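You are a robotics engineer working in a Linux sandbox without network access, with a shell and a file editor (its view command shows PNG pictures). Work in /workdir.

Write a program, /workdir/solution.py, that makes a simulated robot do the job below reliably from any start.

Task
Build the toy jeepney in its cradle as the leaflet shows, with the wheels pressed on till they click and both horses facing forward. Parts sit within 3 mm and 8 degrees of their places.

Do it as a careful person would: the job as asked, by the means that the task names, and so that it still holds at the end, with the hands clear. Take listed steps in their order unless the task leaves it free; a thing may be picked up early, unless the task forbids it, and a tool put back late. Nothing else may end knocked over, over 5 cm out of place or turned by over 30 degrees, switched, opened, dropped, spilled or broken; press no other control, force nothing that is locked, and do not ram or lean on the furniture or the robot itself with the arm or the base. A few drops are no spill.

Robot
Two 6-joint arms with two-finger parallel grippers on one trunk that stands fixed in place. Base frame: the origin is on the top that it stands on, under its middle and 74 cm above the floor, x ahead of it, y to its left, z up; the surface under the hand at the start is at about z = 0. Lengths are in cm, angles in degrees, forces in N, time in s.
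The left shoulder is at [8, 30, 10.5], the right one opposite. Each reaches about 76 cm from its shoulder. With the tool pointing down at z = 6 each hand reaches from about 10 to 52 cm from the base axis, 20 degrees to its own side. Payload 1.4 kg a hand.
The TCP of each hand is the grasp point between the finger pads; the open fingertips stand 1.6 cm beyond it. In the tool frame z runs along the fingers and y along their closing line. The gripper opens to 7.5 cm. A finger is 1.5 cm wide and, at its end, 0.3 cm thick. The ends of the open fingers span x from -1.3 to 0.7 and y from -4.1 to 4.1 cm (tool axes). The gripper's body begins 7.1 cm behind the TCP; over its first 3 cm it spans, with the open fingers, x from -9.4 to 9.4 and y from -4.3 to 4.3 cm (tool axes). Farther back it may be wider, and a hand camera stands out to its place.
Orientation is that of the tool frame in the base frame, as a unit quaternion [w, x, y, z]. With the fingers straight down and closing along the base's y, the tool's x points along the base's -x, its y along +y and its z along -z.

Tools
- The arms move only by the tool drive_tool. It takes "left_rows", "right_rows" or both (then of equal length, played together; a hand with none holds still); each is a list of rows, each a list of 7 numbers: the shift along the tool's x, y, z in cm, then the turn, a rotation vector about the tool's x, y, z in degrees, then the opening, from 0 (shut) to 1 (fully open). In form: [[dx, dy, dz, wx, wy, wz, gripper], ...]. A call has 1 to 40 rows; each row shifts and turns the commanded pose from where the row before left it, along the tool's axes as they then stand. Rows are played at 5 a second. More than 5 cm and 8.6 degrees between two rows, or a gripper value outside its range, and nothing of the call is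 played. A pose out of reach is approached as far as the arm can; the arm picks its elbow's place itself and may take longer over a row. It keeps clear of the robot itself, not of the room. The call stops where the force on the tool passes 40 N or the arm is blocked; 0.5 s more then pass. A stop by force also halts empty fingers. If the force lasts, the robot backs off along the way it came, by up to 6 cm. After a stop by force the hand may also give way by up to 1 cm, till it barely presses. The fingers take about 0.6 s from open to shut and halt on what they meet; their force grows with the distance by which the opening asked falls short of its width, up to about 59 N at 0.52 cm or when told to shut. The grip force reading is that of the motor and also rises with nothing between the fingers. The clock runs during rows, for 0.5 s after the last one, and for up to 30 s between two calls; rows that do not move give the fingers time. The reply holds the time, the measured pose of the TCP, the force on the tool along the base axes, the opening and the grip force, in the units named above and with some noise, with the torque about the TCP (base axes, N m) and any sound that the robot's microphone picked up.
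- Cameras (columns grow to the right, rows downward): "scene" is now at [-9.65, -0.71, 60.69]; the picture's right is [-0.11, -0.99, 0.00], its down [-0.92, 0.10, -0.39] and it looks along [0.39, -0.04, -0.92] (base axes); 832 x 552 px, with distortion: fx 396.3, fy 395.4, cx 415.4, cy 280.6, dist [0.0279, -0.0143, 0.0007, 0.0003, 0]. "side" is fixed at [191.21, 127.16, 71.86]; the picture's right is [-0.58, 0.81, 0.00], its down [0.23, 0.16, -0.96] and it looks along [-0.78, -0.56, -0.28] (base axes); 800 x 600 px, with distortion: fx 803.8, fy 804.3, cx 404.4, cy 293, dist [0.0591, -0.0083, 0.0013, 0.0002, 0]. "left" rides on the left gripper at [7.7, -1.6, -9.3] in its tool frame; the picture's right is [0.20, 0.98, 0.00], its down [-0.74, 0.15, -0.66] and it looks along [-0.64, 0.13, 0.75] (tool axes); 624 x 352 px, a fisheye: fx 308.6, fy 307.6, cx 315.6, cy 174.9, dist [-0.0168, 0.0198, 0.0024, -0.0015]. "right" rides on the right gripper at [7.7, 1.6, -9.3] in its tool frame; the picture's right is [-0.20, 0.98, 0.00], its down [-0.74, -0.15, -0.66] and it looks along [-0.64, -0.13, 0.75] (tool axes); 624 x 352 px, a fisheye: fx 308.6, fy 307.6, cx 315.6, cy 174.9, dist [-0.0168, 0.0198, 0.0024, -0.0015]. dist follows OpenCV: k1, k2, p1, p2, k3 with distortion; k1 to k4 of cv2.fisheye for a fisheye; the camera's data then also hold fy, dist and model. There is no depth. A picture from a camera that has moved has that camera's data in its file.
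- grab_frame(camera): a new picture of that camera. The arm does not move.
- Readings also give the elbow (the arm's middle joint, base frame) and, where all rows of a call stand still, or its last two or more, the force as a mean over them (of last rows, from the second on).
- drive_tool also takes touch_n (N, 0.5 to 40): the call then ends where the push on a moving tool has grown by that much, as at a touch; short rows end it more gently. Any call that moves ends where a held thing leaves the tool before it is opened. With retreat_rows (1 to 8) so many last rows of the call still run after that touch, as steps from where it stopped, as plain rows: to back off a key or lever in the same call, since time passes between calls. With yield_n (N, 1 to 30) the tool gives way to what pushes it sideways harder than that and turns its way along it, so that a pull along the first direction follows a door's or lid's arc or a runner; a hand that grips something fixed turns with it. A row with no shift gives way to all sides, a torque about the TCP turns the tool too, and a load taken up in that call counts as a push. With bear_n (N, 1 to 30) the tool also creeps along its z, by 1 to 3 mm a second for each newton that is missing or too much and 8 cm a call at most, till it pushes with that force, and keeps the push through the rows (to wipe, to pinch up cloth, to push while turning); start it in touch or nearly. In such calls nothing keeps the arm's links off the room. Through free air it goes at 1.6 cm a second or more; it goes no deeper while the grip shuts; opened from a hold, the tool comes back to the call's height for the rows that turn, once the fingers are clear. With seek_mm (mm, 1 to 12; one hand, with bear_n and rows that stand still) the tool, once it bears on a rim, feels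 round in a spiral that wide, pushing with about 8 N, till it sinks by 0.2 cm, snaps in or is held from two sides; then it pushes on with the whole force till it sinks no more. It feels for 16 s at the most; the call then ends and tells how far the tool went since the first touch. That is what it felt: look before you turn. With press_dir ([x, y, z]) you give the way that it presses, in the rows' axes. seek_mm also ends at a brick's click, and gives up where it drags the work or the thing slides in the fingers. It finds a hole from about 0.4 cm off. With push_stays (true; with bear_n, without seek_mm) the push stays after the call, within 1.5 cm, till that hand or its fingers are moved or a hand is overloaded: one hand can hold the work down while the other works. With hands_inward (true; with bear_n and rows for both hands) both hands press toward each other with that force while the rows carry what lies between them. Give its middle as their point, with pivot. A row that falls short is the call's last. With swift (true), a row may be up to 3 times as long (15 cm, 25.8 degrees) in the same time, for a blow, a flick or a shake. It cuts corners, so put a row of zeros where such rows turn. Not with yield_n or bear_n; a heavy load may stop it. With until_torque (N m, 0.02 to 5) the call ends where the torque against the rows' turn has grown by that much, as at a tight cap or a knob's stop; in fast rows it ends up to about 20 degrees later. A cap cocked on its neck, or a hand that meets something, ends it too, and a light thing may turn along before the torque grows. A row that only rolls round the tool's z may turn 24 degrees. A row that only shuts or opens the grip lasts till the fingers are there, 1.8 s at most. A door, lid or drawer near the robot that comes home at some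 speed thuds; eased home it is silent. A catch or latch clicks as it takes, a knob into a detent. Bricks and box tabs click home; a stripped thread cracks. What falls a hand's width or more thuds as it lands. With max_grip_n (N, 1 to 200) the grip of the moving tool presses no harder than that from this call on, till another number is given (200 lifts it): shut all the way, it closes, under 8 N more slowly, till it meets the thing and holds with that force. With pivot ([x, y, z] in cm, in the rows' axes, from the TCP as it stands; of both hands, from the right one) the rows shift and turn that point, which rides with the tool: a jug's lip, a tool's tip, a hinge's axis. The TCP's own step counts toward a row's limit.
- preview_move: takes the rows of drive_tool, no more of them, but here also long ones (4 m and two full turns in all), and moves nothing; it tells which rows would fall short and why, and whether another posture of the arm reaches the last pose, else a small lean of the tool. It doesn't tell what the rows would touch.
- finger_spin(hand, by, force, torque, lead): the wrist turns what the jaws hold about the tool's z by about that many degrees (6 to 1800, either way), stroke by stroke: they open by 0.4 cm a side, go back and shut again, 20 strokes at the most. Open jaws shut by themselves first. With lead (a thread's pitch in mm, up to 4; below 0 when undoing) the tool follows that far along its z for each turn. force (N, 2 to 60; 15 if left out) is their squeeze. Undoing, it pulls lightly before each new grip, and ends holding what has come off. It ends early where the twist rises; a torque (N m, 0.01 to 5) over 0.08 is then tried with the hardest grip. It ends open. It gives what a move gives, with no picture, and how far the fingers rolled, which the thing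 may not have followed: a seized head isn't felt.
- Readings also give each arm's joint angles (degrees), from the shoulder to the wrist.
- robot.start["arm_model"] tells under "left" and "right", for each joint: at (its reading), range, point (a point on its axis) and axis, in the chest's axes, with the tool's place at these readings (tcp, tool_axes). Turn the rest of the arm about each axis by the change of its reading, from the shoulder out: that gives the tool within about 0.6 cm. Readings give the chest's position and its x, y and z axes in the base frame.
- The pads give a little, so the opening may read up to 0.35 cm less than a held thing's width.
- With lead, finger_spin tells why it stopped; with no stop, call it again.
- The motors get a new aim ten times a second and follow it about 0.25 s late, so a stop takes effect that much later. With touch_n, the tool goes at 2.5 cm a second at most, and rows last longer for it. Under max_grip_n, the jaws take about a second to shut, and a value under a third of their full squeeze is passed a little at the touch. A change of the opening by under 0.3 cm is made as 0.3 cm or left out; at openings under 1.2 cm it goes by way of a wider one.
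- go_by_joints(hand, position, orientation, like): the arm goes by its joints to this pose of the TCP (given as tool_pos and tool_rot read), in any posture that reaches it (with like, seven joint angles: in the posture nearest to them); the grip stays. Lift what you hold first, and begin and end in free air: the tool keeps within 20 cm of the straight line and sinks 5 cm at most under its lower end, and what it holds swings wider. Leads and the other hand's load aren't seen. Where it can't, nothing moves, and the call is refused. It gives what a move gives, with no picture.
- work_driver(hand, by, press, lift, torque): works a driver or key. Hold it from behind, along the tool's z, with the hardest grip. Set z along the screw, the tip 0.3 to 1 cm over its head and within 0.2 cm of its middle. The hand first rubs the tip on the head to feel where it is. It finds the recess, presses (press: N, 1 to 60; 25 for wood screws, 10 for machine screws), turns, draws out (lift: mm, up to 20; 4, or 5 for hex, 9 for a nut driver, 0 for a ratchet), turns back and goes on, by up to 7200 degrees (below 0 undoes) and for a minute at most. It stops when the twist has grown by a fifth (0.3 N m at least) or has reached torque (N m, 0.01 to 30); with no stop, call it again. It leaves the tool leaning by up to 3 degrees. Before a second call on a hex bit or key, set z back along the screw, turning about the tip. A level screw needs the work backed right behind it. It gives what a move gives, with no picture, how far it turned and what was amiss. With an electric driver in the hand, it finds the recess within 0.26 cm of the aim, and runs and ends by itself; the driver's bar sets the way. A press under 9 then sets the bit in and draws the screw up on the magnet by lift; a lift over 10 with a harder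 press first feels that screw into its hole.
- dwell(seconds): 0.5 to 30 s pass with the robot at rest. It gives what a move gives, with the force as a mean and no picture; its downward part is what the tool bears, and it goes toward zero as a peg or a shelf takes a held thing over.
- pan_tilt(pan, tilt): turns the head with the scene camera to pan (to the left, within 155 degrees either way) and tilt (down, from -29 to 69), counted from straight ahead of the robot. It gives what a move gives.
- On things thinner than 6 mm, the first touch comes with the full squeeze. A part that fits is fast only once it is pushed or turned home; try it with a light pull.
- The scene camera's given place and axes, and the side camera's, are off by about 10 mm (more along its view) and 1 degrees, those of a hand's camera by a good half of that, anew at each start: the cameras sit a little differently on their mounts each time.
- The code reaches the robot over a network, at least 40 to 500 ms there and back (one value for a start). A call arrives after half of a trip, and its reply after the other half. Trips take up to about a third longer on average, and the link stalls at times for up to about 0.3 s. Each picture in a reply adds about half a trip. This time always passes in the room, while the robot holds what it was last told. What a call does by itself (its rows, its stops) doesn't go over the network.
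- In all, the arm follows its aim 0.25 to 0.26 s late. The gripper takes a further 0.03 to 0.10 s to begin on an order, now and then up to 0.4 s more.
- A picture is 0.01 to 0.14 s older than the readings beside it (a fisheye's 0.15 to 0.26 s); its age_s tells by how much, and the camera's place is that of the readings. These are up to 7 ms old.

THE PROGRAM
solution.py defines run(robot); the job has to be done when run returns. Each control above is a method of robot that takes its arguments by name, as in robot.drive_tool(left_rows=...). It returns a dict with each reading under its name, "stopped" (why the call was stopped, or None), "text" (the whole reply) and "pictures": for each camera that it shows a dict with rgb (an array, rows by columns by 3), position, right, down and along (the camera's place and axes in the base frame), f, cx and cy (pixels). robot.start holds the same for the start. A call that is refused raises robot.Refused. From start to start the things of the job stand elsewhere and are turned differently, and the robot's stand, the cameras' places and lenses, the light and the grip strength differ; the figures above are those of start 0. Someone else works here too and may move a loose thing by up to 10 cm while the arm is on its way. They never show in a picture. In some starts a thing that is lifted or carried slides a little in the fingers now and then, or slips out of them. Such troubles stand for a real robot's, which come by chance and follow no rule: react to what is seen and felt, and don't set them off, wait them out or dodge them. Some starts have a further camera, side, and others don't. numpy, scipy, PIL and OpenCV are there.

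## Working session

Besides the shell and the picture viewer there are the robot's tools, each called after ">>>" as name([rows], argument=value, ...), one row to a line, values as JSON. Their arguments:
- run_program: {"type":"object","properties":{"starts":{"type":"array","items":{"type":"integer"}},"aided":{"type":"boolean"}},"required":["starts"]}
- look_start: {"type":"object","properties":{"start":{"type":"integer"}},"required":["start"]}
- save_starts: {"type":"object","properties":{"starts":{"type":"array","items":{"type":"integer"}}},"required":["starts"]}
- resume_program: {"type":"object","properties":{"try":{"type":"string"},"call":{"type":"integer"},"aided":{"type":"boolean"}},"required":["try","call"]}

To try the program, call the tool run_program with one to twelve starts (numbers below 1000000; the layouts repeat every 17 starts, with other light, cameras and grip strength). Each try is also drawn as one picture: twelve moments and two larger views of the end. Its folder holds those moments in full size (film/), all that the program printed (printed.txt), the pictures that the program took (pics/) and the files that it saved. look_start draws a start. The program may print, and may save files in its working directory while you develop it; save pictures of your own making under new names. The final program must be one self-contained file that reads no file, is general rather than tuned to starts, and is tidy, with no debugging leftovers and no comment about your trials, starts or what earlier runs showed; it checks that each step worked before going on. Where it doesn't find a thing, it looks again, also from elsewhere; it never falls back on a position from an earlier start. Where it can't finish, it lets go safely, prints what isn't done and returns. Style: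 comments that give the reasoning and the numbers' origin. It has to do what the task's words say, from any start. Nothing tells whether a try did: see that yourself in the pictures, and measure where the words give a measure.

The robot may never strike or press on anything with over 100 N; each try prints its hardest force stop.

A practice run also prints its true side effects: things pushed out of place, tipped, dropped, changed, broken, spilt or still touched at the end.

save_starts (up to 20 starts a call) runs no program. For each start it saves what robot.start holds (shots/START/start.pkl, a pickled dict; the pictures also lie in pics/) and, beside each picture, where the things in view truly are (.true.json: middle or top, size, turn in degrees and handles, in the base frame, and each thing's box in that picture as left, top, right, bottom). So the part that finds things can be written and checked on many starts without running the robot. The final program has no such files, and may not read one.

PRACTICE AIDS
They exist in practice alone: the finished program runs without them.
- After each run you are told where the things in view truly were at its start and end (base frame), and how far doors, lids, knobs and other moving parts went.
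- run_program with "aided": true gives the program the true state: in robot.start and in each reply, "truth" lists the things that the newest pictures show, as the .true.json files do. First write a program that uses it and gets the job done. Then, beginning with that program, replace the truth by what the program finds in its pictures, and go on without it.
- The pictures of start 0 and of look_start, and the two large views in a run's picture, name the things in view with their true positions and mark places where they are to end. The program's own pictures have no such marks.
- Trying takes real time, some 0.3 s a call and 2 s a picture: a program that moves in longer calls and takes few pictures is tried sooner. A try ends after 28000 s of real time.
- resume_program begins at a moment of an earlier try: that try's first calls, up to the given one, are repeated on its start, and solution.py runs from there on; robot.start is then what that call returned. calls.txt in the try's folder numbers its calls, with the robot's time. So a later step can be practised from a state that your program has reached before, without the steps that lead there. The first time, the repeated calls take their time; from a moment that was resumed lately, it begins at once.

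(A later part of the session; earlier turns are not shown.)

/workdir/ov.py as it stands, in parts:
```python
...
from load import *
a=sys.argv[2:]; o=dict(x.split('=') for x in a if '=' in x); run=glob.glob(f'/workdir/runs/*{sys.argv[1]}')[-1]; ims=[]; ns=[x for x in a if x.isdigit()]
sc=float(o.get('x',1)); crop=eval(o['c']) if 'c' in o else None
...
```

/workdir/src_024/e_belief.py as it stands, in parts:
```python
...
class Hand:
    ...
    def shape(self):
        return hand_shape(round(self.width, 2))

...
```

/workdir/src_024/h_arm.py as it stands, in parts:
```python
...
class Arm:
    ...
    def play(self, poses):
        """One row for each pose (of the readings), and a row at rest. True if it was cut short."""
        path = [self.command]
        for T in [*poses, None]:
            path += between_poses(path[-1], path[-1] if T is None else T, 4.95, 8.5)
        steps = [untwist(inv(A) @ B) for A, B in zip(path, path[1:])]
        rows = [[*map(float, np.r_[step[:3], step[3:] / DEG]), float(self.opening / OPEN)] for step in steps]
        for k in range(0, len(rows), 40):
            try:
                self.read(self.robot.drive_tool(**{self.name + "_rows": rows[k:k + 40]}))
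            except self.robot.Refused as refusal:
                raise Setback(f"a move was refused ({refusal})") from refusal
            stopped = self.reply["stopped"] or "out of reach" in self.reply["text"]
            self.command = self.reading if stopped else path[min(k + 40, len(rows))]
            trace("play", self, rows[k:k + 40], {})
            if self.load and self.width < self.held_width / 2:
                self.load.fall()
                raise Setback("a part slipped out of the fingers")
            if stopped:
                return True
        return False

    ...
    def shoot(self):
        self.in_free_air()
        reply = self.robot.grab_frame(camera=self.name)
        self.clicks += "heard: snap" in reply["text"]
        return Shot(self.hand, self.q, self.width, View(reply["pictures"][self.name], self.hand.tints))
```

```bash
cd /workdir && export OMP_NUM_THREADS=1 OPENBLAS_NUM_THREADS=1; ls runs/024_start236/pics | head -8; cat runs/024_start236/pics/010_left.json 2>/dev/null | head -c 900; echo; cat > tp.py <<'E'
# tp.py RUN a b [step] : montage of a tidy run's pictures taken at calls a..b
import sys,glob,cv2,numpy as np
d=glob.glob(f'runs/*{sys.argv[1]}')[-1]; a,b=int(sys.argv[2]),int(sys.argv[3]); st=int(sys.argv[4]) if len(sys.argv)>4 else 1
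calls=[l.split() for l in open(d+'/calls.txt') if 'grab_frame' in l]; fs=sorted(glob.glob(d+'/pics/*.png')); fs=[f for f in fs if not f.split('/')[-1].startswith('000')]
print(len(calls),len(fs)); ims=[]
for c,f in list(zip(calls,fs)):
    if a<=int(c[0])<=b:
        im=cv2.imread(f); im=(255*(im/255)**.75).astype(np.uint8); cv2.putText(im,f'{c[0]} {c[1]}s {f.split("/")[-1][:-4]}',(4,20),0,.7,(255,0,255),2); ims.append(im)
ims=ims[::st]; n=3 if len(ims)<=12 else 4
while len(ims)%n: ims.append(ims[0]*0)
M=np.vstack([np.hstack(ims[i:i+n]) for i in range(0,len(ims),n)]); cv2.imwrite('v/m.jpg',cv2.resize(M,None,fx=1872/M.shape[1],fy=1872/M.shape[1],interpolation=cv2.INTER_AREA))
E
sed -n 40,66p runs/024_start236/calls.txt | tr '\n' ';'; echo; python tp.py 024_start236 50 200 3; cp v/m.jpg v/a.jpg; awk '$2>740 && $2<900' runs/024_start226/calls.txt | sed 's/drive_tool/d/;s/grab_frame/G/' | tr '\n' ';'
```

```text
000_left.json
000_left.png
000_right.json
000_right.png
000_scene.json
000_scene.png
000_side.json
000_side.png
{"position": [6.28, 54.28, 40.39], "right": [0.3565, 0.7359, 0.5757], "down": [0.5806, -0.6572, 0.4805], "along": [0.732, 0.163, -0.6616], "f": 308.6, "cx": 315.6, "cy": 174.9, "fy": 307.6, "dist": [-0.0168, 0.0198, 0.0024, -0.0015], "model": "fisheye", "age_s": 0.193}
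40 74.6 s drive_tool;41 75.0 s grab_frame;42 78.0 s drive_tool;43 78.3 s grab_frame;44 80.4 s drive_tool;45 80.7 s grab_frame;46 83.0 s drive_tool;47 84.9 s drive_tool;48 86.7 s drive_tool;49 87.0 s grab_frame;50 89.8 s drive_tool;51 90.1 s grab_frame;52 92.0 s drive_tool;53 92.3 s grab_frame;54 94.0 s drive_tool;55 95.2 s drive_tool;56 97.4 s drive_tool;57 99.1 s drive_tool;58 100.9 s drive_tool;59 103.0 s drive_tool;60 104.4 s drive_tool;61 106.4 s drive_tool;62 109.1 s drive_tool;63 109.4 s grab_frame;64 117.1 s drive_tool;65 117.5 s grab_frame;66 119.5 s drive_tool;
131 131
369 742.1 s d;370 743.7 s d;371 745.7 s d;372 746.2 s G;373 751.3 s d;374 751.9 s G;375 754.0 s d;376 754.5 s G;377 756.5 s d;378 757.9 s d;379 759.2 s d;380 761.8 s d;381 763.4 s d;382 763.8 s G;383 765.8 s d;384 768.3 s d;385 769.8 s d;386 771.1 s d;387 773.9 s d;388 774.4 s G;389 777.8 s d;390 778.2 s G;391 781.5 s d;392 782.0 s G;393 785.4 s d;394 785.9 s G;395 792.2 s d;396 792.7 s G;397 797.2 s d;398 797.6 s G;399 799.8 s d;400 800.2 s G;401 802.6 s d;402 804.2 s d;403 806.1 s d;404 806.6 s G;405 811.4 s d;406 811.9 s G;407 814.2 s d;408 814.7 s G;409 817.6 s d;410 819.2 s d;411 821.9 s d;412 822.4 s G;413 828.1 s d;414 828.7 s G;415 831.0 s d;416 831.4 s G;417 833.9 s d;418 835.5 s d;419 837.4 s d;420 837.9 s G;421 843.8 s d;422 844.2 s G;423 854.0 s d;424 854.5 s G;425 865.8 s d;426 866.4 s G;427 878.8 s d;428 879.2 s G;429 881.2 s d;430 882.8 s d;431 884.4 s d;432 885.9 s d;433 887.5 s d;434 889.3 s d;435 890.7 s d;436 893.8 s d;437 894.2 s G;438 899.2 s d;439 899.7 s G;
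```

View /workdir/v/a.jpg

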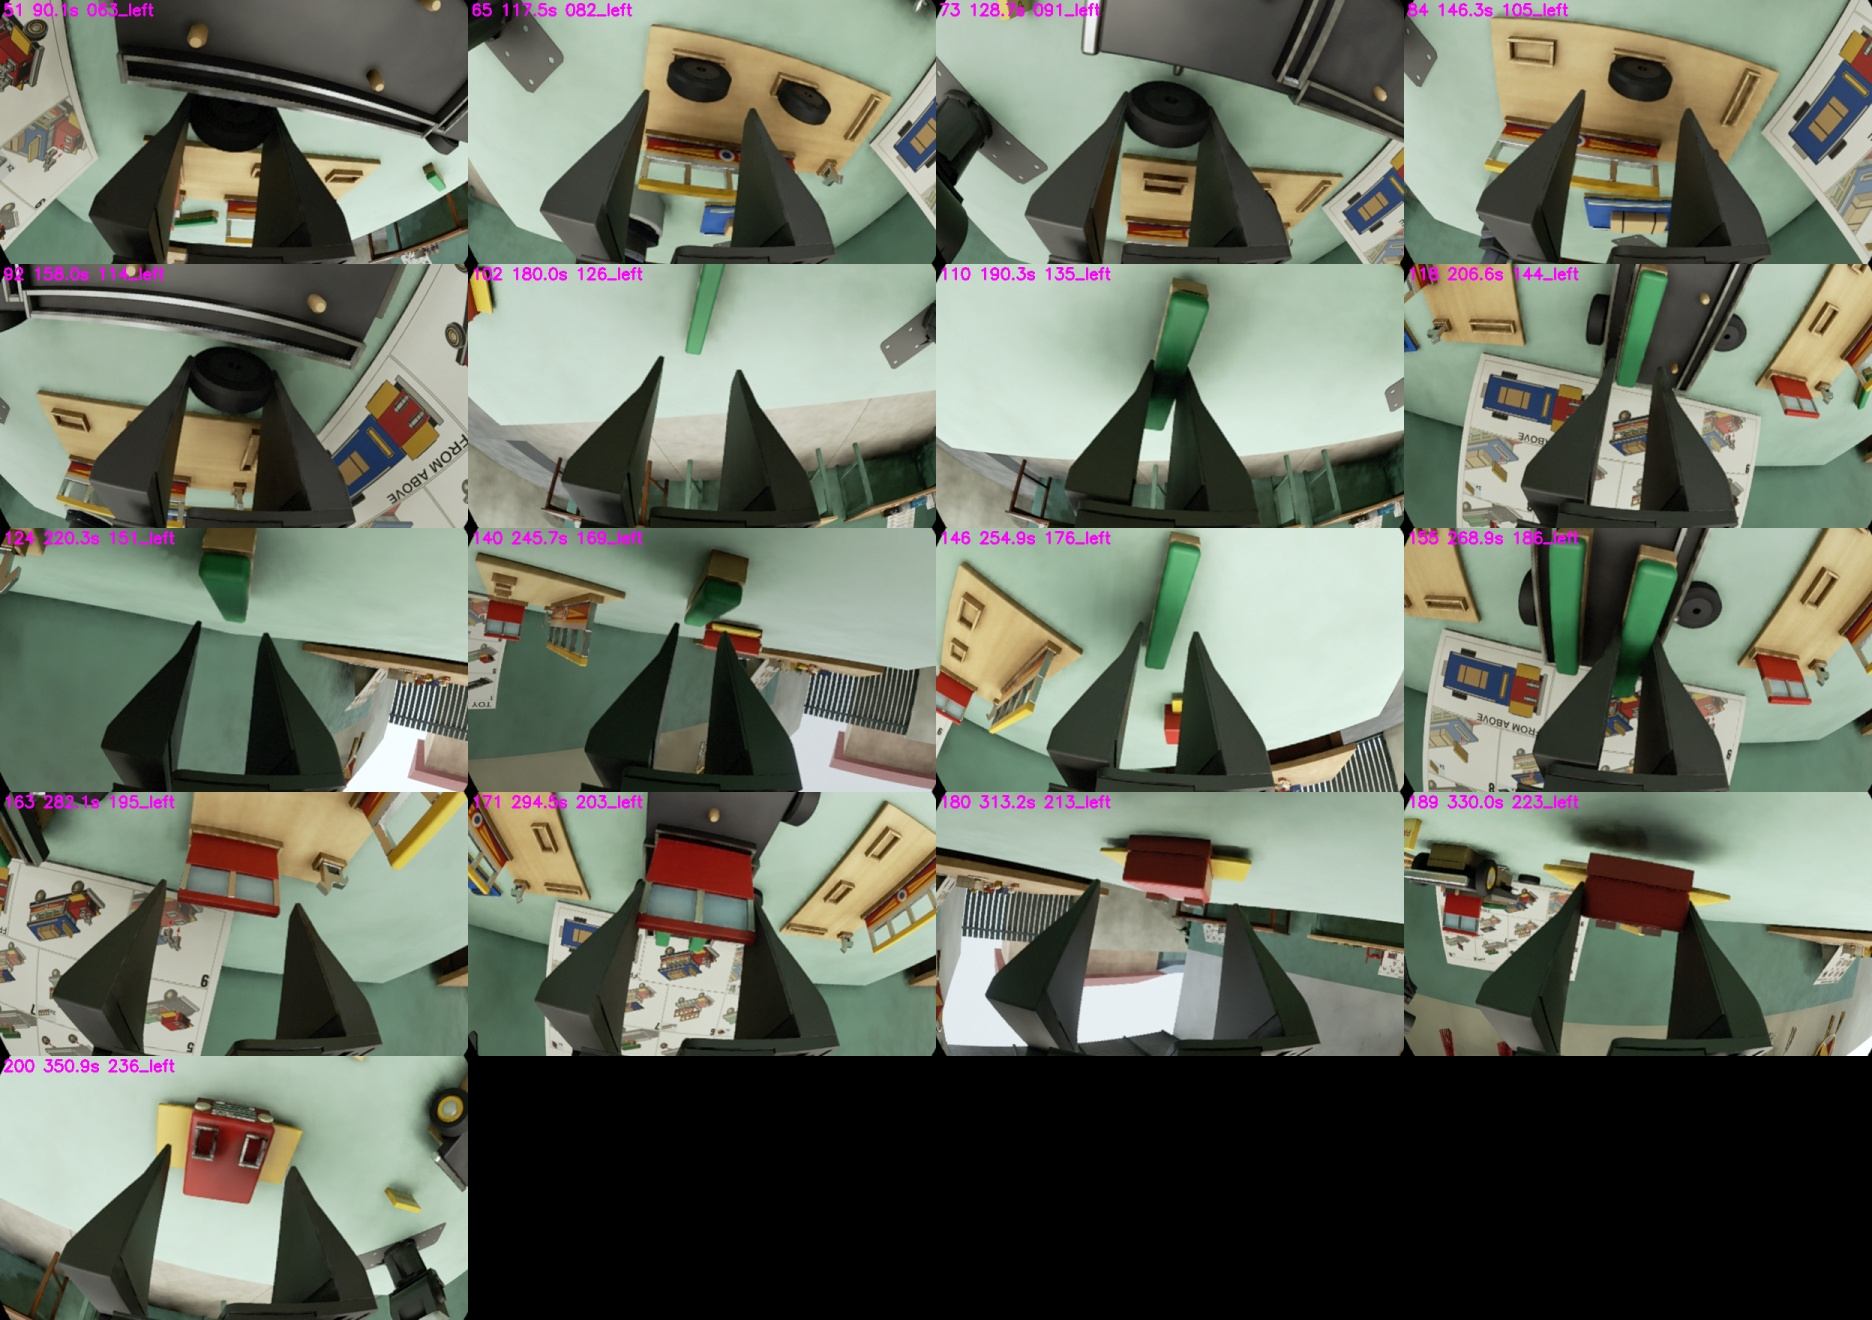

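```bash
cd /workdir; cat tp.py; ls runs 2>/dev/null | tail -15; ls -d *024* 2>/dev/null; wc -l src/*.py
```

```text
# tp.py RUN a b [step] : montage of a tidy run's pictures taken at calls a..b
import sys,glob,cv2,numpy as np
d=glob.glob(f'runs/*{sys.argv[1]}')[-1]; a,b=int(sys.argv[2]),int(sys.argv[3]); st=int(sys.argv[4]) if len(sys.argv)>4 else 1
calls=[l.split() for l in open(d+'/calls.txt') if 'grab_frame' in l]; fs=sorted(glob.glob(d+'/pics/*.png')); fs=[f for f in fs if not f.split('/')[-1].startswith('000')]
print(len(calls),len(fs)); ims=[]
for c,f in list(zip(calls,fs)):
    if a<=int(c[0])<=b:
        im=cv2.imread(f); im=(255*(im/255)**.75).astype(np.uint8); cv2.putText(im,f'{c[0]} {c[1]}s {f.split("/")[-1][:-4]}',(4,20),0,.7,(255,0,255),2); ims.append(im)
ims=ims[::st]; n=3 if len(ims)<=12 else 4
while len(ims)%n: ims.append(ims[0]*0)
M=np.vstack([np.hstack(ims[i:i+n]) for i in range(0,len(ims),n)]); cv2.imwrite('v/m.jpg',cv2.resize(M,None,fx=1872/M.shape[1],fy=1872/M.shape[1],interpolation=cv2.INTER_AREA))
023_start217
023_start218
023_start220
024_start221
024_start222
024_start224
024_start225
024_start226
024_start227
024_start229
024_start232
024_start233
024_start234
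024_start235
024_start236
sol_024.py
src_024
   189 src/a_geom.py
   141 src/b_kit.py
   346 src/c_vision.py
    75 src/d_arm.py
   194 src/e_belief.py
   297 src/f_world.py
   159 src/g_plan.py
   179 src/h_arm.py
   132 src/i_grips.py
   266 src/j_planner.py
   324 src/k_scout.py
   136 src/m_seat.py
   474 src/n_builder.py
  2912 total
```

```bash
cd /workdir; cat src/n_builder.py
```

```text
# ----------------------------------------------------------------------------------------------
# The work.
# ----------------------------------------------------------------------------------------------
JUST_GRIPPED = spread((0.06, 0.03, 0.05), (0.7, 1.5, 0.7))
CARRIED = spread((0.05, 0.005, 0.04), (0.1, 1, 0.1))
TOUCHED = spread((0.06, 0.06, 0), (0, 0, 0.4))      # the play of the chassis in its cradle
ROOF_SLIDES = spread((0.25, 0.08, 0), (0, 0, 0.5))      # it has no stop lengthwise, and a peck drags it along
PECKS = 15          # a part mostly goes in at the first or second
MOST_MOVES = 45     # the 14 parts take about 20, with changes of grip and second tries
JEEPNEY_BODY = Shape([box(-5.7, 12.3, -4.3, 4.3, 4, 12.1, ANY), box(-4.2, 8.6, -2.6, 2.6, 12, 14, ANY)])
WALLS = ("windscreen", "panel")     # what the roof lies on
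BOARD_SLIDE = 3.5   # cm; well within the 5 cm that count as out of place
EASY_REACH = 62     # cm from an arm's foot; a grip reaches 68 cm at most, and then only at a slant


def foot_of(part):
    """Half the length and width of a part's underside."""
    return np.abs(part.shape.solids[0][0][:, :2]).max(0)


def as_left(part):
    """The doubt about a part that has been let go of: it may lean, or rest on a rim with one end."""
    return spread((0.15, 0.15, 0.22), (*np.minimum(0.25 / foot_of(part)[::-1] / DEG, 3.5), 1.5))


class Builder(Scout):
    def __init__(self, robot):
        super().__init__(robot)
        self.seats, self.built, self.moves = dict(self.steps()), set(), 0
        self.failed, self.dragged, self.drawn, self.nudged = [], collections.defaultdict(list), False, False

    # ---- Taking a part ----

    def sight(self, arm, part):
        """Makes sure that the part, and the board that it may be in, are where they were."""
        before, found = part.pose, self.look(arm, part)
        for thing in part.chain:
            if found[thing] is False and thing is not self.chassis:
                thing.lost = True
                raise Setback(f"the {thing.kind} is not where it was")
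        if np.linalg.norm(untwist(inv(before) @ part.pose) / spread(2.5, 25)) > 1:
            raise Setback(f"the {part.kind} has been moved")

    def approach(self, arm, part, aim, opening):
        """Goes to the pose aim(), which follows the part. A part that may have been moved or is
        known only roughly is first looked at from higher up."""
        if part.holder is None or self.world.belief.doubt_in_cm(arm.hand, part) > 0.4:
            for higher in (shift(5 * UP) @ aim(), shift(2 * UP) @ aim() @ shift(0, 0, -5)):
                q, room = arm.hand.posture(higher)
                if room > 3 * DEG and Space(self.world, arm.hand, max(opening, 4)).clearance(q)[0] > 1:
                    arm.travel(q, max(opening, 4))
                    self.sight(arm, part)
                    break
        q, room = arm.hand.posture(aim())
        if room < -1 * DEG:
            raise Setback("out of reach")
        arm.travel(q, opening)
        self.sight(arm, part)

    def grip(self, move):
        arm, part, opening = self.arms[move.hand], move.part, move.opening

        def aim(back=0):
            return part.pose @ move.grip @ move.skew @ shift(0, 0, -back)

        def check_the_way():        # a look may have shifted the aim
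            space = Space(self.world, arm.hand, opening, [part], other_parked=True)
            if np.isinf(pose_costs(space, aim()[None], move.width, opening, LIFT, 2)[0]):
                raise Setback(f"the {part.kind} can't be taken as planned")
        self.approach(arm, part, lambda: arm.stood_off(aim()), opening)
        check_the_way()
        arm.settle(arm.stood_off(aim()), 0.6)
        arm.glide(aim(STAND_OFF / 2))
        self.sight(arm, part)
        check_the_way()
        arm.settle(aim(STAND_OFF / 2), 0.3)
        if arm.glide(aim(), 0.7) or arm.miss(aim()) > 0.8:
            arm.glide(arm.stood_off(aim()))
            raise Setback(f"something is in the way of the {part.kind}")
        arm.open_to(0)
        trace("gripped", self, arm, move)
        # The pads give a little. A horse that is taken lengthwise may be met at its tail or its rump.
        if abs(arm.width - move.width + 0.1) > (0.6 if part.kind == "horse" and move.width > 1 else 0.4):
            arm.let_go(opening)
            part.loosen(NUDGED[0])
            part.lost = not self.look(arm, part)[part]
            raise Setback(f"the fingers did not close on the {part.kind}")
        arm.held_width = arm.width
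        askew = spread((0.15, 0, 0.15), (0, 4, 0)) * np.linalg.norm(rotvec(move.skew[:3, :3])) / (15 * DEG)
        part.gripped_by(arm.hand, move.grip, JUST_GRIPPED + askew)
        if np.linalg.norm(arm.force) > 9:
            arm.relax()

    def pick(self, move):
        arm, part, holder = self.arms[move.hand], move.part, move.part.holder
        self.grip(move)
        if part.kind == "windscreen" and holder is self.boards[1] and not self.drawn:
            self.drawn = self.draw_board(arm, holder)
        arm.glide(shift(LIFT) @ arm.hand.pose, 0.5)
        self.look(arm, part)

    def draw_board(self, arm, board):
        """The horse at the far end of the left board may be within reach only of a skewed grip. If so,
        the board is slid nearer by the windscreen, which is gripped but still in its slot."""
        world, start, middle, horse = self.world, board.local, board.pose[:3, 3], self.stock[1][3]
        space = Space(world, arm.hand, arm.width, [arm.load, board])
        way = unit((arm.hand.links.foot - middle) * (1, 1, 0))

        def slide(share, veer, yaw):
            return shift(middle + share * BOARD_SLIDE * rot(veer * DEG * UP) @ way) @ \
                flat(0, 0, share * yaw * DEG) @ shift(-middle)

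        def is_free(*how):
            path = np.array([slide(share, *how) for share in (0.4, 0.7, 1)])
            q, room = arm.hand.postures(np.array([*path, shift(LIFT) @ path[-1]]) @ arm.hand.pose)
            skin = np.vstack([apply(T @ start, board.shape.skin) for T in path])
            return room.min() > 2 * DEG and space.clearance(q).min() > 0.3 and \
                gaps(skin, np.zeros(len(skin)), space.bodies).min() > 0.8

        def cost_of_horse(T):
            board.local = T @ start
            cost, board.local = Planner(world, horse, [arm.load]).take.min(), start
            return min(cost, 20)
        as_it_is = cost_of_horse(np.eye(4)) if horse.known and horse.holder is board else 0
        options = [(cost_of_horse(slide(1, *how)), how) for how in itertools.product((0, -25, -50, 25), (0, -10, 10))
                   if as_it_is > 2.3 and is_free(*how)]
        trace("board", as_it_is, np.array([(cost, *how) for cost, how in sorted(options)[:3]]))
        if not options or min(options)[0] > as_it_is - 0.5:
            return False
        before = arm.hand.pose
        arm.glide(slide(1, *min(options)[1]) @ before, 0.4)
        moved_by = arm.hand.pose @ inv(before)
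        board.local = flat(*apply(moved_by, middle)[:2], yaw_of(moved_by)) @ shift(-middle * (1, 1, 0)) @ start
        board.loosen(spread((0.35, 0.35, 0), (0, 0, 2.5)))      # the slot has play
        return True

    def drag(self, part):
        """Draws a far part nearer, pressing on its edge with about 5 N, or first clears the way for
        that. False if there is no call for it, or no means."""
        place, skin = part.pose[:3, 3], apply(part.pose, part.shape.skin)
        hand = min(self.arms, key=lambda hand: np.linalg.norm(hand.links.foot - place))
        if part.holder is not None or np.linalg.norm(hand.links.foot - place) < EASY_REACH or \
                len(self.dragged[part]) > 5:
            return False
        gain, touch, pull = plan_drag(self.world, hand, part, self.dragged[part])
        way = unit(hand.links.foot - place)
        blockers = [thing for cm in range(2, 8) for thing in self.waiting(part)
                    if gaps(skin + cm * way, np.zeros(len(skin)), [(thing.shape, thing.pose)]).min() < 0.8]
        if gain < 3.5 and blockers and (self.clear_away(blockers[0], [place, place + 6 * way]) or
                                        self.drag(blockers[0])):
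            return True
        if not gain:
            return False
        arm = self.use(hand)
        self.dragged[part].append(touch[:3, 3])
        trace("drag", gain, (part.pose @ touch)[:3, 3], pull, untwist(touch))
        self.approach(arm, part, lambda: shift(2.5 * UP + 1.5 * unit(pull)) @ part.pose @ touch, 0)
        arm.glide(shift(0.8 * UP) @ part.pose @ touch)
        self.sight(arm, part)
        arm.settle(shift(0.6 * UP) @ part.pose @ touch, 0.2)
        down = arm.line_to(part.pose @ touch, 0.4)
        along = arm.line_to(shift(pull) @ part.pose @ touch, 0.6, down[-1])
        up = arm.line_to(shift(pull + 3 * UP) @ part.pose @ touch, 1.0, along[-1])
        arm.play(down + [arm.leading(T, -5 * UP) for T in down[-1:] * 3 + along] + up)
        part.local, part.lost = shift(pull) @ part.local, True
        return True

    # ---- Setting it down ----

    def turned_to_suit(self, arm, seat):
        """The seat, with the held part turned the way that suits the hand best; None if none does."""
        part = arm.load
        turns = same_looking_turns(part)
        space = Space(self.world, arm.hand, OPEN, [part], other_parked=True)
        cost = pose_costs(space, seat_pose(seat) @ turns @ inv(part.local), arm.width, arm.width + SPARE_TO_LEAVE,
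                          way_out_of(seat), 1)
        return seat._replace(local=seat.local @ turns[cost.argmin()]) if np.isfinite(cost.min()) else None

    def place(self, arm, seat):
        """Brings the held part into the seat, looking and feeling; it is still held at the end."""
        part, seating = arm.load, Seating(arm, seat)
        watch = [part] + [seat.holder] * (seat.holder is not None)
        q, room = arm.hand.postures(np.array([shift(up * UP) @ seating.aim(gap)
                                              for gap, up in ((seating.above + 0.7, 0.8), (1.5, 3), (1.5, 0))]))
        arm.travel(q[np.argmax(np.minimum(Space(self.world, arm.hand, arm.width).clearance(q), 0.4) - (room < 0))])
        part.loosen(CARRIED)
        if self.look(arm, *watch).get(seat.holder) is False and seat.holder is not self.chassis:
            seat.holder.lost = True
            raise Setback(f"the {seat.holder.kind} is not where it was")
        arm.glide(seating.aim(seating.above), 0.6)
        if seat.holder is None:
            lead = arm.lead
            # It goes on till it meets the table, whose height is known less well than a seat's.
            if not any(seating.lower(-0.8) < 0.5 or arm.force @ UP > 9 for _ in range(2)):
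                raise Setback(f"the {part.kind} does not come down to the table")
            if arm.force @ UP > 9:      # or else the opened fingers would spring down
                arm.play([arm.command_for(arm.hand.pose, lead)])
            return
        in_a_row = 1 if seat.holder is self.roof else 3
        for _ in range(PECKS // in_a_row):
            self.look(arm, *watch)
            seating.hover()
            gone_home = any(seating.peck() for _ in range(in_a_row))
            seat.holder.loosen(ROOF_SLIDES if seat.holder is self.roof else TOUCHED)
            if gone_home:
                return
            arm.play(seating.lifted())
            part.loosen(CARRIED)
        raise Misfit(f"the {part.kind} does not go into its place")

    def release(self, arm, seat):
        """Lets go, draws back, and tells whether the part sits in its seat."""
        part, clicked = arm.load, abs(way_out_of(seat) @ UP) < 0.5
        if seat.holder is None:
            part.hand_to(None, spread((0.1, 0.1, 0.15), 2))
        else:
            part.put(seat.holder, seat.local, IN_SLOT if clicked else as_left(part))
        arm.let_go(arm.width + SPARE_TO_LEAVE + 0.1)
        if clicked:
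            self.look(arm)
            return True
        return self.sits(part, seat, arm.shoot())

    def sits(self, part, seat, shot):
        """Whether the part stands in its seat. If this picture leaves a doubt, more are taken, of its
        broad side. The roof's place along the body shows only from there."""
        eyes, seen = [], False
        for k in range(3):
            seen |= bool(self.study(shot, part)[part])
            trace("left", self, part, seat)
            good_view = k or part is not self.roof
            if seen and (seat.holder is None or (good_view and self.gauge(part, seat, 1.5 * (k < 2)))):
                return True
            if k < 2:
                eyes.append(shot.hand.camera.pose[:3, 3])
                shot = self.inspect(part, eyes, part.pose[:3, foot_of(part).argmin()])
        part.lost = not seen
        return False

    def gauge(self, part, seat, sigmas):
        """Whether the part is upright with all its foot down, by so many sigmas; a corner on a rim
        would be 0.74 cm up. Slots and pegs keep a part that is down within the tolerance, unless it
        stands beside them, 1 cm off; so a smaller offset only calls for another look. Nothing holds
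        the roof so, and it carries the sign, so it has to be laid nearer."""
        T, rows = self.world.belief.between(seat.holder, part)
        home = max(seat.local @ same_looking_turns(part), key=lambda X: np.sum(X[:3, :3] * T[:3, :3]))
        step, aside = untwist(inv(home) @ T), (apply(inv(home) @ T, part.shape.centre) - part.shape.centre)[:2]
        corners = [(*foot_of(part) * signs, 0) for signs in itertools.product(SIDES, SIDES)]
        gauges = np.vstack([np.c_[np.tile(UP, (4, 1)), np.cross(corners, UP)] / 0.37, np.eye(6)[3:] / (7 * DEG)])
        doubt = np.sqrt(self.world.belief.doubt(gauges @ rows).diagonal())
        off_place = np.abs(aside).max() / (0.27 if sigmas or part is self.roof else 0.7)
        if part is self.roof and part not in self.built:
            off_place = np.linalg.norm(aside) / 0.21
        trace("corners", gauges @ step, "|", doubt, "|", aside)
        if max(off_place, *np.abs(gauges @ step) + sigmas * doubt) > 1:
            return False
        part.put(seat.holder, home @ flat(*np.clip(step[:2], -0.25, 0.25), step[5]), IN_SLOT)
        return True

    # ---- The steps ----

    def carry_out(self, move):
        """Makes a move; gives the seat in which the part then sits."""
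        trace("move", self, move)
        self.moves += 1
        arm, part, seat = self.use(move.hand), move.part, move.seat
        self.failed.append(move)        # until it has worked
        roof_again = part is self.roof and part.holder is seat.holder is self.chassis
        # The panels lean freely, so the roof can slip aside with them. They would fall over if it
        # were lifted off; so the first try is to draw it back as it lies.
        self.nudged = roof_again and not self.nudged and \
            np.abs(untwist(inv(seat.local) @ part.local)[2:] / spread(0.2, (3, 1.2, 5))[2:]).max() < 1
        if self.nudged:
            self.grip(move)
            self.look(arm, part, seat.holder)
            seating = Seating(arm, seat)
            seating.centre(seating.aim(seating.short + 0.05))
            seat.holder.loosen(TOUCHED)
        else:
            if arm.load is not part:
                self.pick(move)
            if roof_again:
                self.failed.pop()
                raise Misfit("the roof does not lie right on the walls")
            seat = self.turned_to_suit(arm, seat)
            if seat is None:
                raise Setback(f"the {part.kind} sits in the fingers otherwise than planned")
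            self.place(arm, seat)
        if not self.release(arm, seat):
            raise Setback(f"the {part.kind} does not sit right")
        self.failed.pop()
        return move.seat

    def waiting(self, besides):
        """The parts that are not yet built in."""
        return [thing for thing in self.world.things if thing.known and thing.kind in FACES and thing is not besides
                and thing.holder in (None, *self.boards.values())]

    def clear_away(self, part, places):
        """Makes a move that takes the part away from these places, or else gives False."""
        move = Planner(self.world, part, keep_off=places, failed=self.failed).to_stop()
        if np.isfinite(move.cost):
            self.carry_out(move)
        return np.isfinite(move.cost)

    def fetch_early(self, part):
        """The jeepney's body will be in the way of a hand that reaches low over it. A part that
        would then be hard to take is moved now to where it won't be."""
        for _ in range(3):
            with contextlib.suppress(Setback):
                self.take_stock(part.chain)
                now = Planner(self.world, part, failed=self.failed)
                with self.world.fence([(JEEPNEY_BODY, self.chassis.pose)]):
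                    later = Planner(self.world, part)
                    trace("early", part.kind, now.take.min(), later.take.min())
                    if later.take.min() < max(2.3, now.take.min() + 1):
                        return
                    later.take, later.skew, later.opening = now.take, now.skew, now.opening
                    move = later.to_stop()
                if np.isfinite(move.cost):
                    self.carry_out(move)
                return

    def in_the_way(self, part, seat, places):
        """The waiting part without which there would be a move for this one, the nearest first.
        Where that move would end is added to the `places` that are to be kept free."""
        def distance(thing):
            return cKDTree(apply(thing.pose, thing.shape.skin)).query(places)[0].min()
        near = sorted((thing for thing in self.waiting(part) if thing.holder is None or distance(thing) < 16),
                      key=distance)

        def plan(without):
            return Planner(self.world, part, without).next_move(seat)
        if near and np.isfinite(plan(near).cost):
            for without in [[thing] for thing in near] + [near]:
                move = plan(without)
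                if np.isfinite(move.cost):
                    places.append(seat_pose(move.seat)[:3, 3])
                    return min(without, key=distance)
        return None

    def take_stock(self, needed):
        for thing in self.world.things:
            if not thing.known and all(link.known for link in thing.chain[:-1]):
                if thing in needed or thing not in self.missing:
                    self.search(thing)
                if thing in needed and not thing.known:
                    raise Impasse(f"the {thing.kind} was not found")

    def advance(self, part, seat):
        """Does the next thing that brings the part nearer to its seat. True once it sits there."""
        held, places = self.left.load or self.right.load, [seat_pose(seat)[:3, 3], part.pose[:3, 3]]
        covers = [thing for thing in (self.sign, self.roof) if part.kind in WALLS and self.chassis in thing.chain[:-1]]
        covers += [thing for thing in self.world.things
                   if thing.known and thing.kind == "horse" and thing.holder is part]
        if held in (None, part) and seat.holder.known and not covers:
            planner = Planner(self.world, part, failed=self.failed)
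            if planner.take.min() > 6 and self.drag(part):
                return False
            move = planner.next_move(seat)
            if np.isfinite(move.cost):
                return self.carry_out(move).local is seat.local
        other = held or next(iter(covers), None) or self.in_the_way(part, seat, places)
        self.built.discard(other)
        if not (other and (self.clear_away(other, places) or self.drag(other) or
                           self.clear_away(other, [other.pose[:3, 3]]))):
            part.lost = held is None
            raise Impasse(f"there is no way to bring the {part.kind} to its place")
        return False

    def mount(self, part):
        """Gives up after many tries, or when no plan is found thrice, with a fresh look in between.
        The parts next to the seat are checked after a misfit, and whenever the roof is to cover them."""
        seat, reason, impasses, in_doubt = self.seats[part], "it took too many moves", 0, part is self.roof
        for _ in range(20):
            if self.moves > MOST_MOVES:
                break
            try:
                if not (self.left.load or self.right.load):
                    self.take_stock(part.chain + seat.holder.chain)
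                if in_doubt and part.holder is not self.chassis:
                    self.make_good(self.neighbours(part))
                    in_doubt = False
                elif self.advance(part, seat):
                    self.built.add(part)
                    print(f"The {part.kind} is in place.")
                    return
            except Setback as setback:
                reason = str(setback)
                print(f"Setback with the {part.kind}: {reason}.")
                trace("SETBACK", reason)
                impasses += isinstance(setback, Impasse)
                if impasses == 3:
                    break
                in_doubt |= isinstance(setback, Misfit) or (part is self.roof and part.holder is self.chassis)
        raise Defeat(reason)

    def neighbours(self, part):
        """The parts built in next to this one's seat. Wheels can't shift once they have clicked."""
        skin = apply(seat_pose(self.seats[part]), part.shape.skin)
        return [other for other, seat in self.seats.items() if other in self.built and other.kind != "wheel"
                and gaps(skin, np.zeros(len(skin)), [(other.shape, seat_pose(seat))]).min() < 0.7]

    def still_sits(self, part):
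        seat = self.seats[part]
        if part in self.built and part.known:
            part.loosen(as_left(part))
            for _ in range(3):
                with contextlib.suppress(Setback):
                    return self.sits(part, seat, self.inspect(part))
        return False

    def make_good(self, parts):
        """Looks at these parts again, and sets right what later steps have disturbed, until all pass.
        The roof hides too much of the walls to judge them; but if it lies right, they stand right."""
        for _ in range(8):
            shown = [part for part in parts if part.kind not in WALLS or self.roof.holder is not self.chassis]
            for part in self.built.intersection(shown):     # lest they mislead as landmarks
                part.loosen(as_left(part))
            wrong = next((part for part in shown if not self.still_sits(part)), None)
            if wrong is None:
                return
            trace("WRONG", wrong.kind)
            self.built.discard(wrong)
            self.mount(wrong)
        raise Defeat("the parts keep getting disturbed")

    def clear_hands(self):
        """Sets down what is still held, and parks the arms."""
        for arm, _ in itertools.product(self.arms.values(), range(3)):
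            with contextlib.suppress(Setback):
                if arm.load:
                    self.clear_away(arm.load, [])
                if np.abs(arm.q - arm.hand.parking).max() > 0.1:
                    arm.travel(arm.hand.parking)

    def steps(self):
        """The leaflet's steps: each part with its seat."""
        def on(holder, x, y, z):
            return Seat(holder, shift(x, y, z), LIFT)
        chassis, stock = self.chassis, self.stock
        steps = [(stock[side][k], Seat(chassis, flat(x, side * 5.05, (1 - side) * np.pi / 2, AXLE_Z),
                                       np.array([0, side * 1.5, 0])))
                 for side in (1, -1) for k, x in enumerate(AXLES_X)]
        steps += [(bench, on(chassis, 5.7, side * 1.95, DECK)) for bench, side in zip(self.benches, SIDES)]
        steps += [(stock[1][4], on(chassis, -4.39, 0, DECK)), (self.bonnet, on(chassis, -8.76, 0, DECK))]
        steps += [(stock[side][2], on(chassis, 4.19, side * 3.55, DECK)) for side in SIDES]
        steps += [(self.roof, on(chassis, 3.3, 0, 10.41)), (self.sign, on(self.roof, -7.08, 0, 1.16))]
        return steps + [(stock[side][3], on(self.bonnet, -1.79, side * 1.6, 3.31)) for side in SIDES]


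def run(robot):
    builder = Builder(robot)
    parts = list(builder.seats)
    builder.survey()
    try:
        for part in parts:
            trace("step", builder, parts.index(part))
            if part is parts[8]:        # the first panel
                for small in parts[-3:]:
                    builder.fetch_early(small)
            if part is parts[-2]:       # the first horse; a jolt can throw it off, so the roof is set right before
                builder.make_good([builder.roof, builder.sign])
            builder.mount(part)
        # All but wheels and benches stand loosely where the hand has gone on working.
        trace("step", builder, 14)
        builder.make_good(parts[6:])
        print("The jeepney is built.")
    except Defeat as defeat:
        left = ", ".join(part.kind for part in parts if part not in builder.built)
        print(f"Stopped, as {defeat}. Not in place: {left or 'none, but the last check was not finished'}.")
    builder.clear_hands()
```

```bash
cd /workdir; cat runs/024_start226/printed.txt | cut -c1-200; python tp.py 024_start226 360 430; awk '$1>=370 && $1<=430' runs/024_start226/calls.txt | cut -c1-140
```

```text
The wheel is in place.
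The wheel is in place.
The wheel is in place.
The wheel is in place.
The bench is in place.
Setback with the bench: the bench sits in the fingers otherwise than planned.
The bench is in place.
The windscreen is in place.
The bonnet is in place.
The panel is in place.
The panel is in place.
The roof is in place.
The sign is in place.
The horse is in place.
Setback with the horse: the bonnet is not where it was.
Setback with the horse: the right board is not where it was.
Setback with the horse: the left board is not where it was.
Setback with the horse: there is no way to bring the horse to its place.
Setback with the horse: there is no way to bring the horse to its place.
Setback with the horse: there is no way to bring the horse to its place.
Stopped, as there is no way to bring the horse to its place. Not in place: horse.
159 159
370 743.7 s drive_tool
371 745.7 s drive_tool
372 746.2 s grab_frame
373 751.3 s drive_tool
374 751.9 s grab_frame
375 754.0 s drive_tool
376 754.5 s grab_frame
377 756.5 s drive_tool
378 757.9 s drive_tool
379 759.2 s drive_tool
380 761.8 s drive_tool
381 763.4 s drive_tool
382 763.8 s grab_frame
383 765.8 s drive_tool
384 768.3 s drive_tool
385 769.8 s drive_tool
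386 771.1 s drive_tool
387 773.9 s drive_tool
388 774.4 s grab_frame
389 777.8 s drive_tool
390 778.2 s grab_frame
391 781.5 s drive_tool
392 782.0 s grab_frame
393 785.4 s drive_tool
394 785.9 s grab_frame
395 792.2 s drive_tool
396 792.7 s grab_frame
397 797.2 s drive_tool
398 797.6 s grab_frame
399 799.8 s drive_tool
400 800.2 s grab_frame
401 802.6 s drive_tool
402 804.2 s drive_tool
403 806.1 s drive_tool
404 806.6 s grab_frame
405 811.4 s drive_tool
406 811.9 s grab_frame
407 814.2 s drive_tool
408 814.7 s grab_frame
409 817.6 s drive_tool
410 819.2 s drive_tool
411 821.9 s drive_tool
412 822.4 s grab_frame
413 828.1 s drive_tool
414 828.7 s grab_frame
415 831.0 s drive_tool
416 831.4 s grab_frame
417 833.9 s drive_tool
418 835.5 s drive_tool
419 837.4 s drive_tool
420 837.9 s grab_frame
421 843.8 s drive_tool
422 844.2 s grab_frame
423 854.0 s drive_tool
424 854.5 s grab_frame
425 865.8 s drive_tool
426 866.4 s grab_frame
427 878.8 s drive_tool
428 879.2 s grab_frame
429 881.2 s drive_tool
430 882.8 s drive_tool
```

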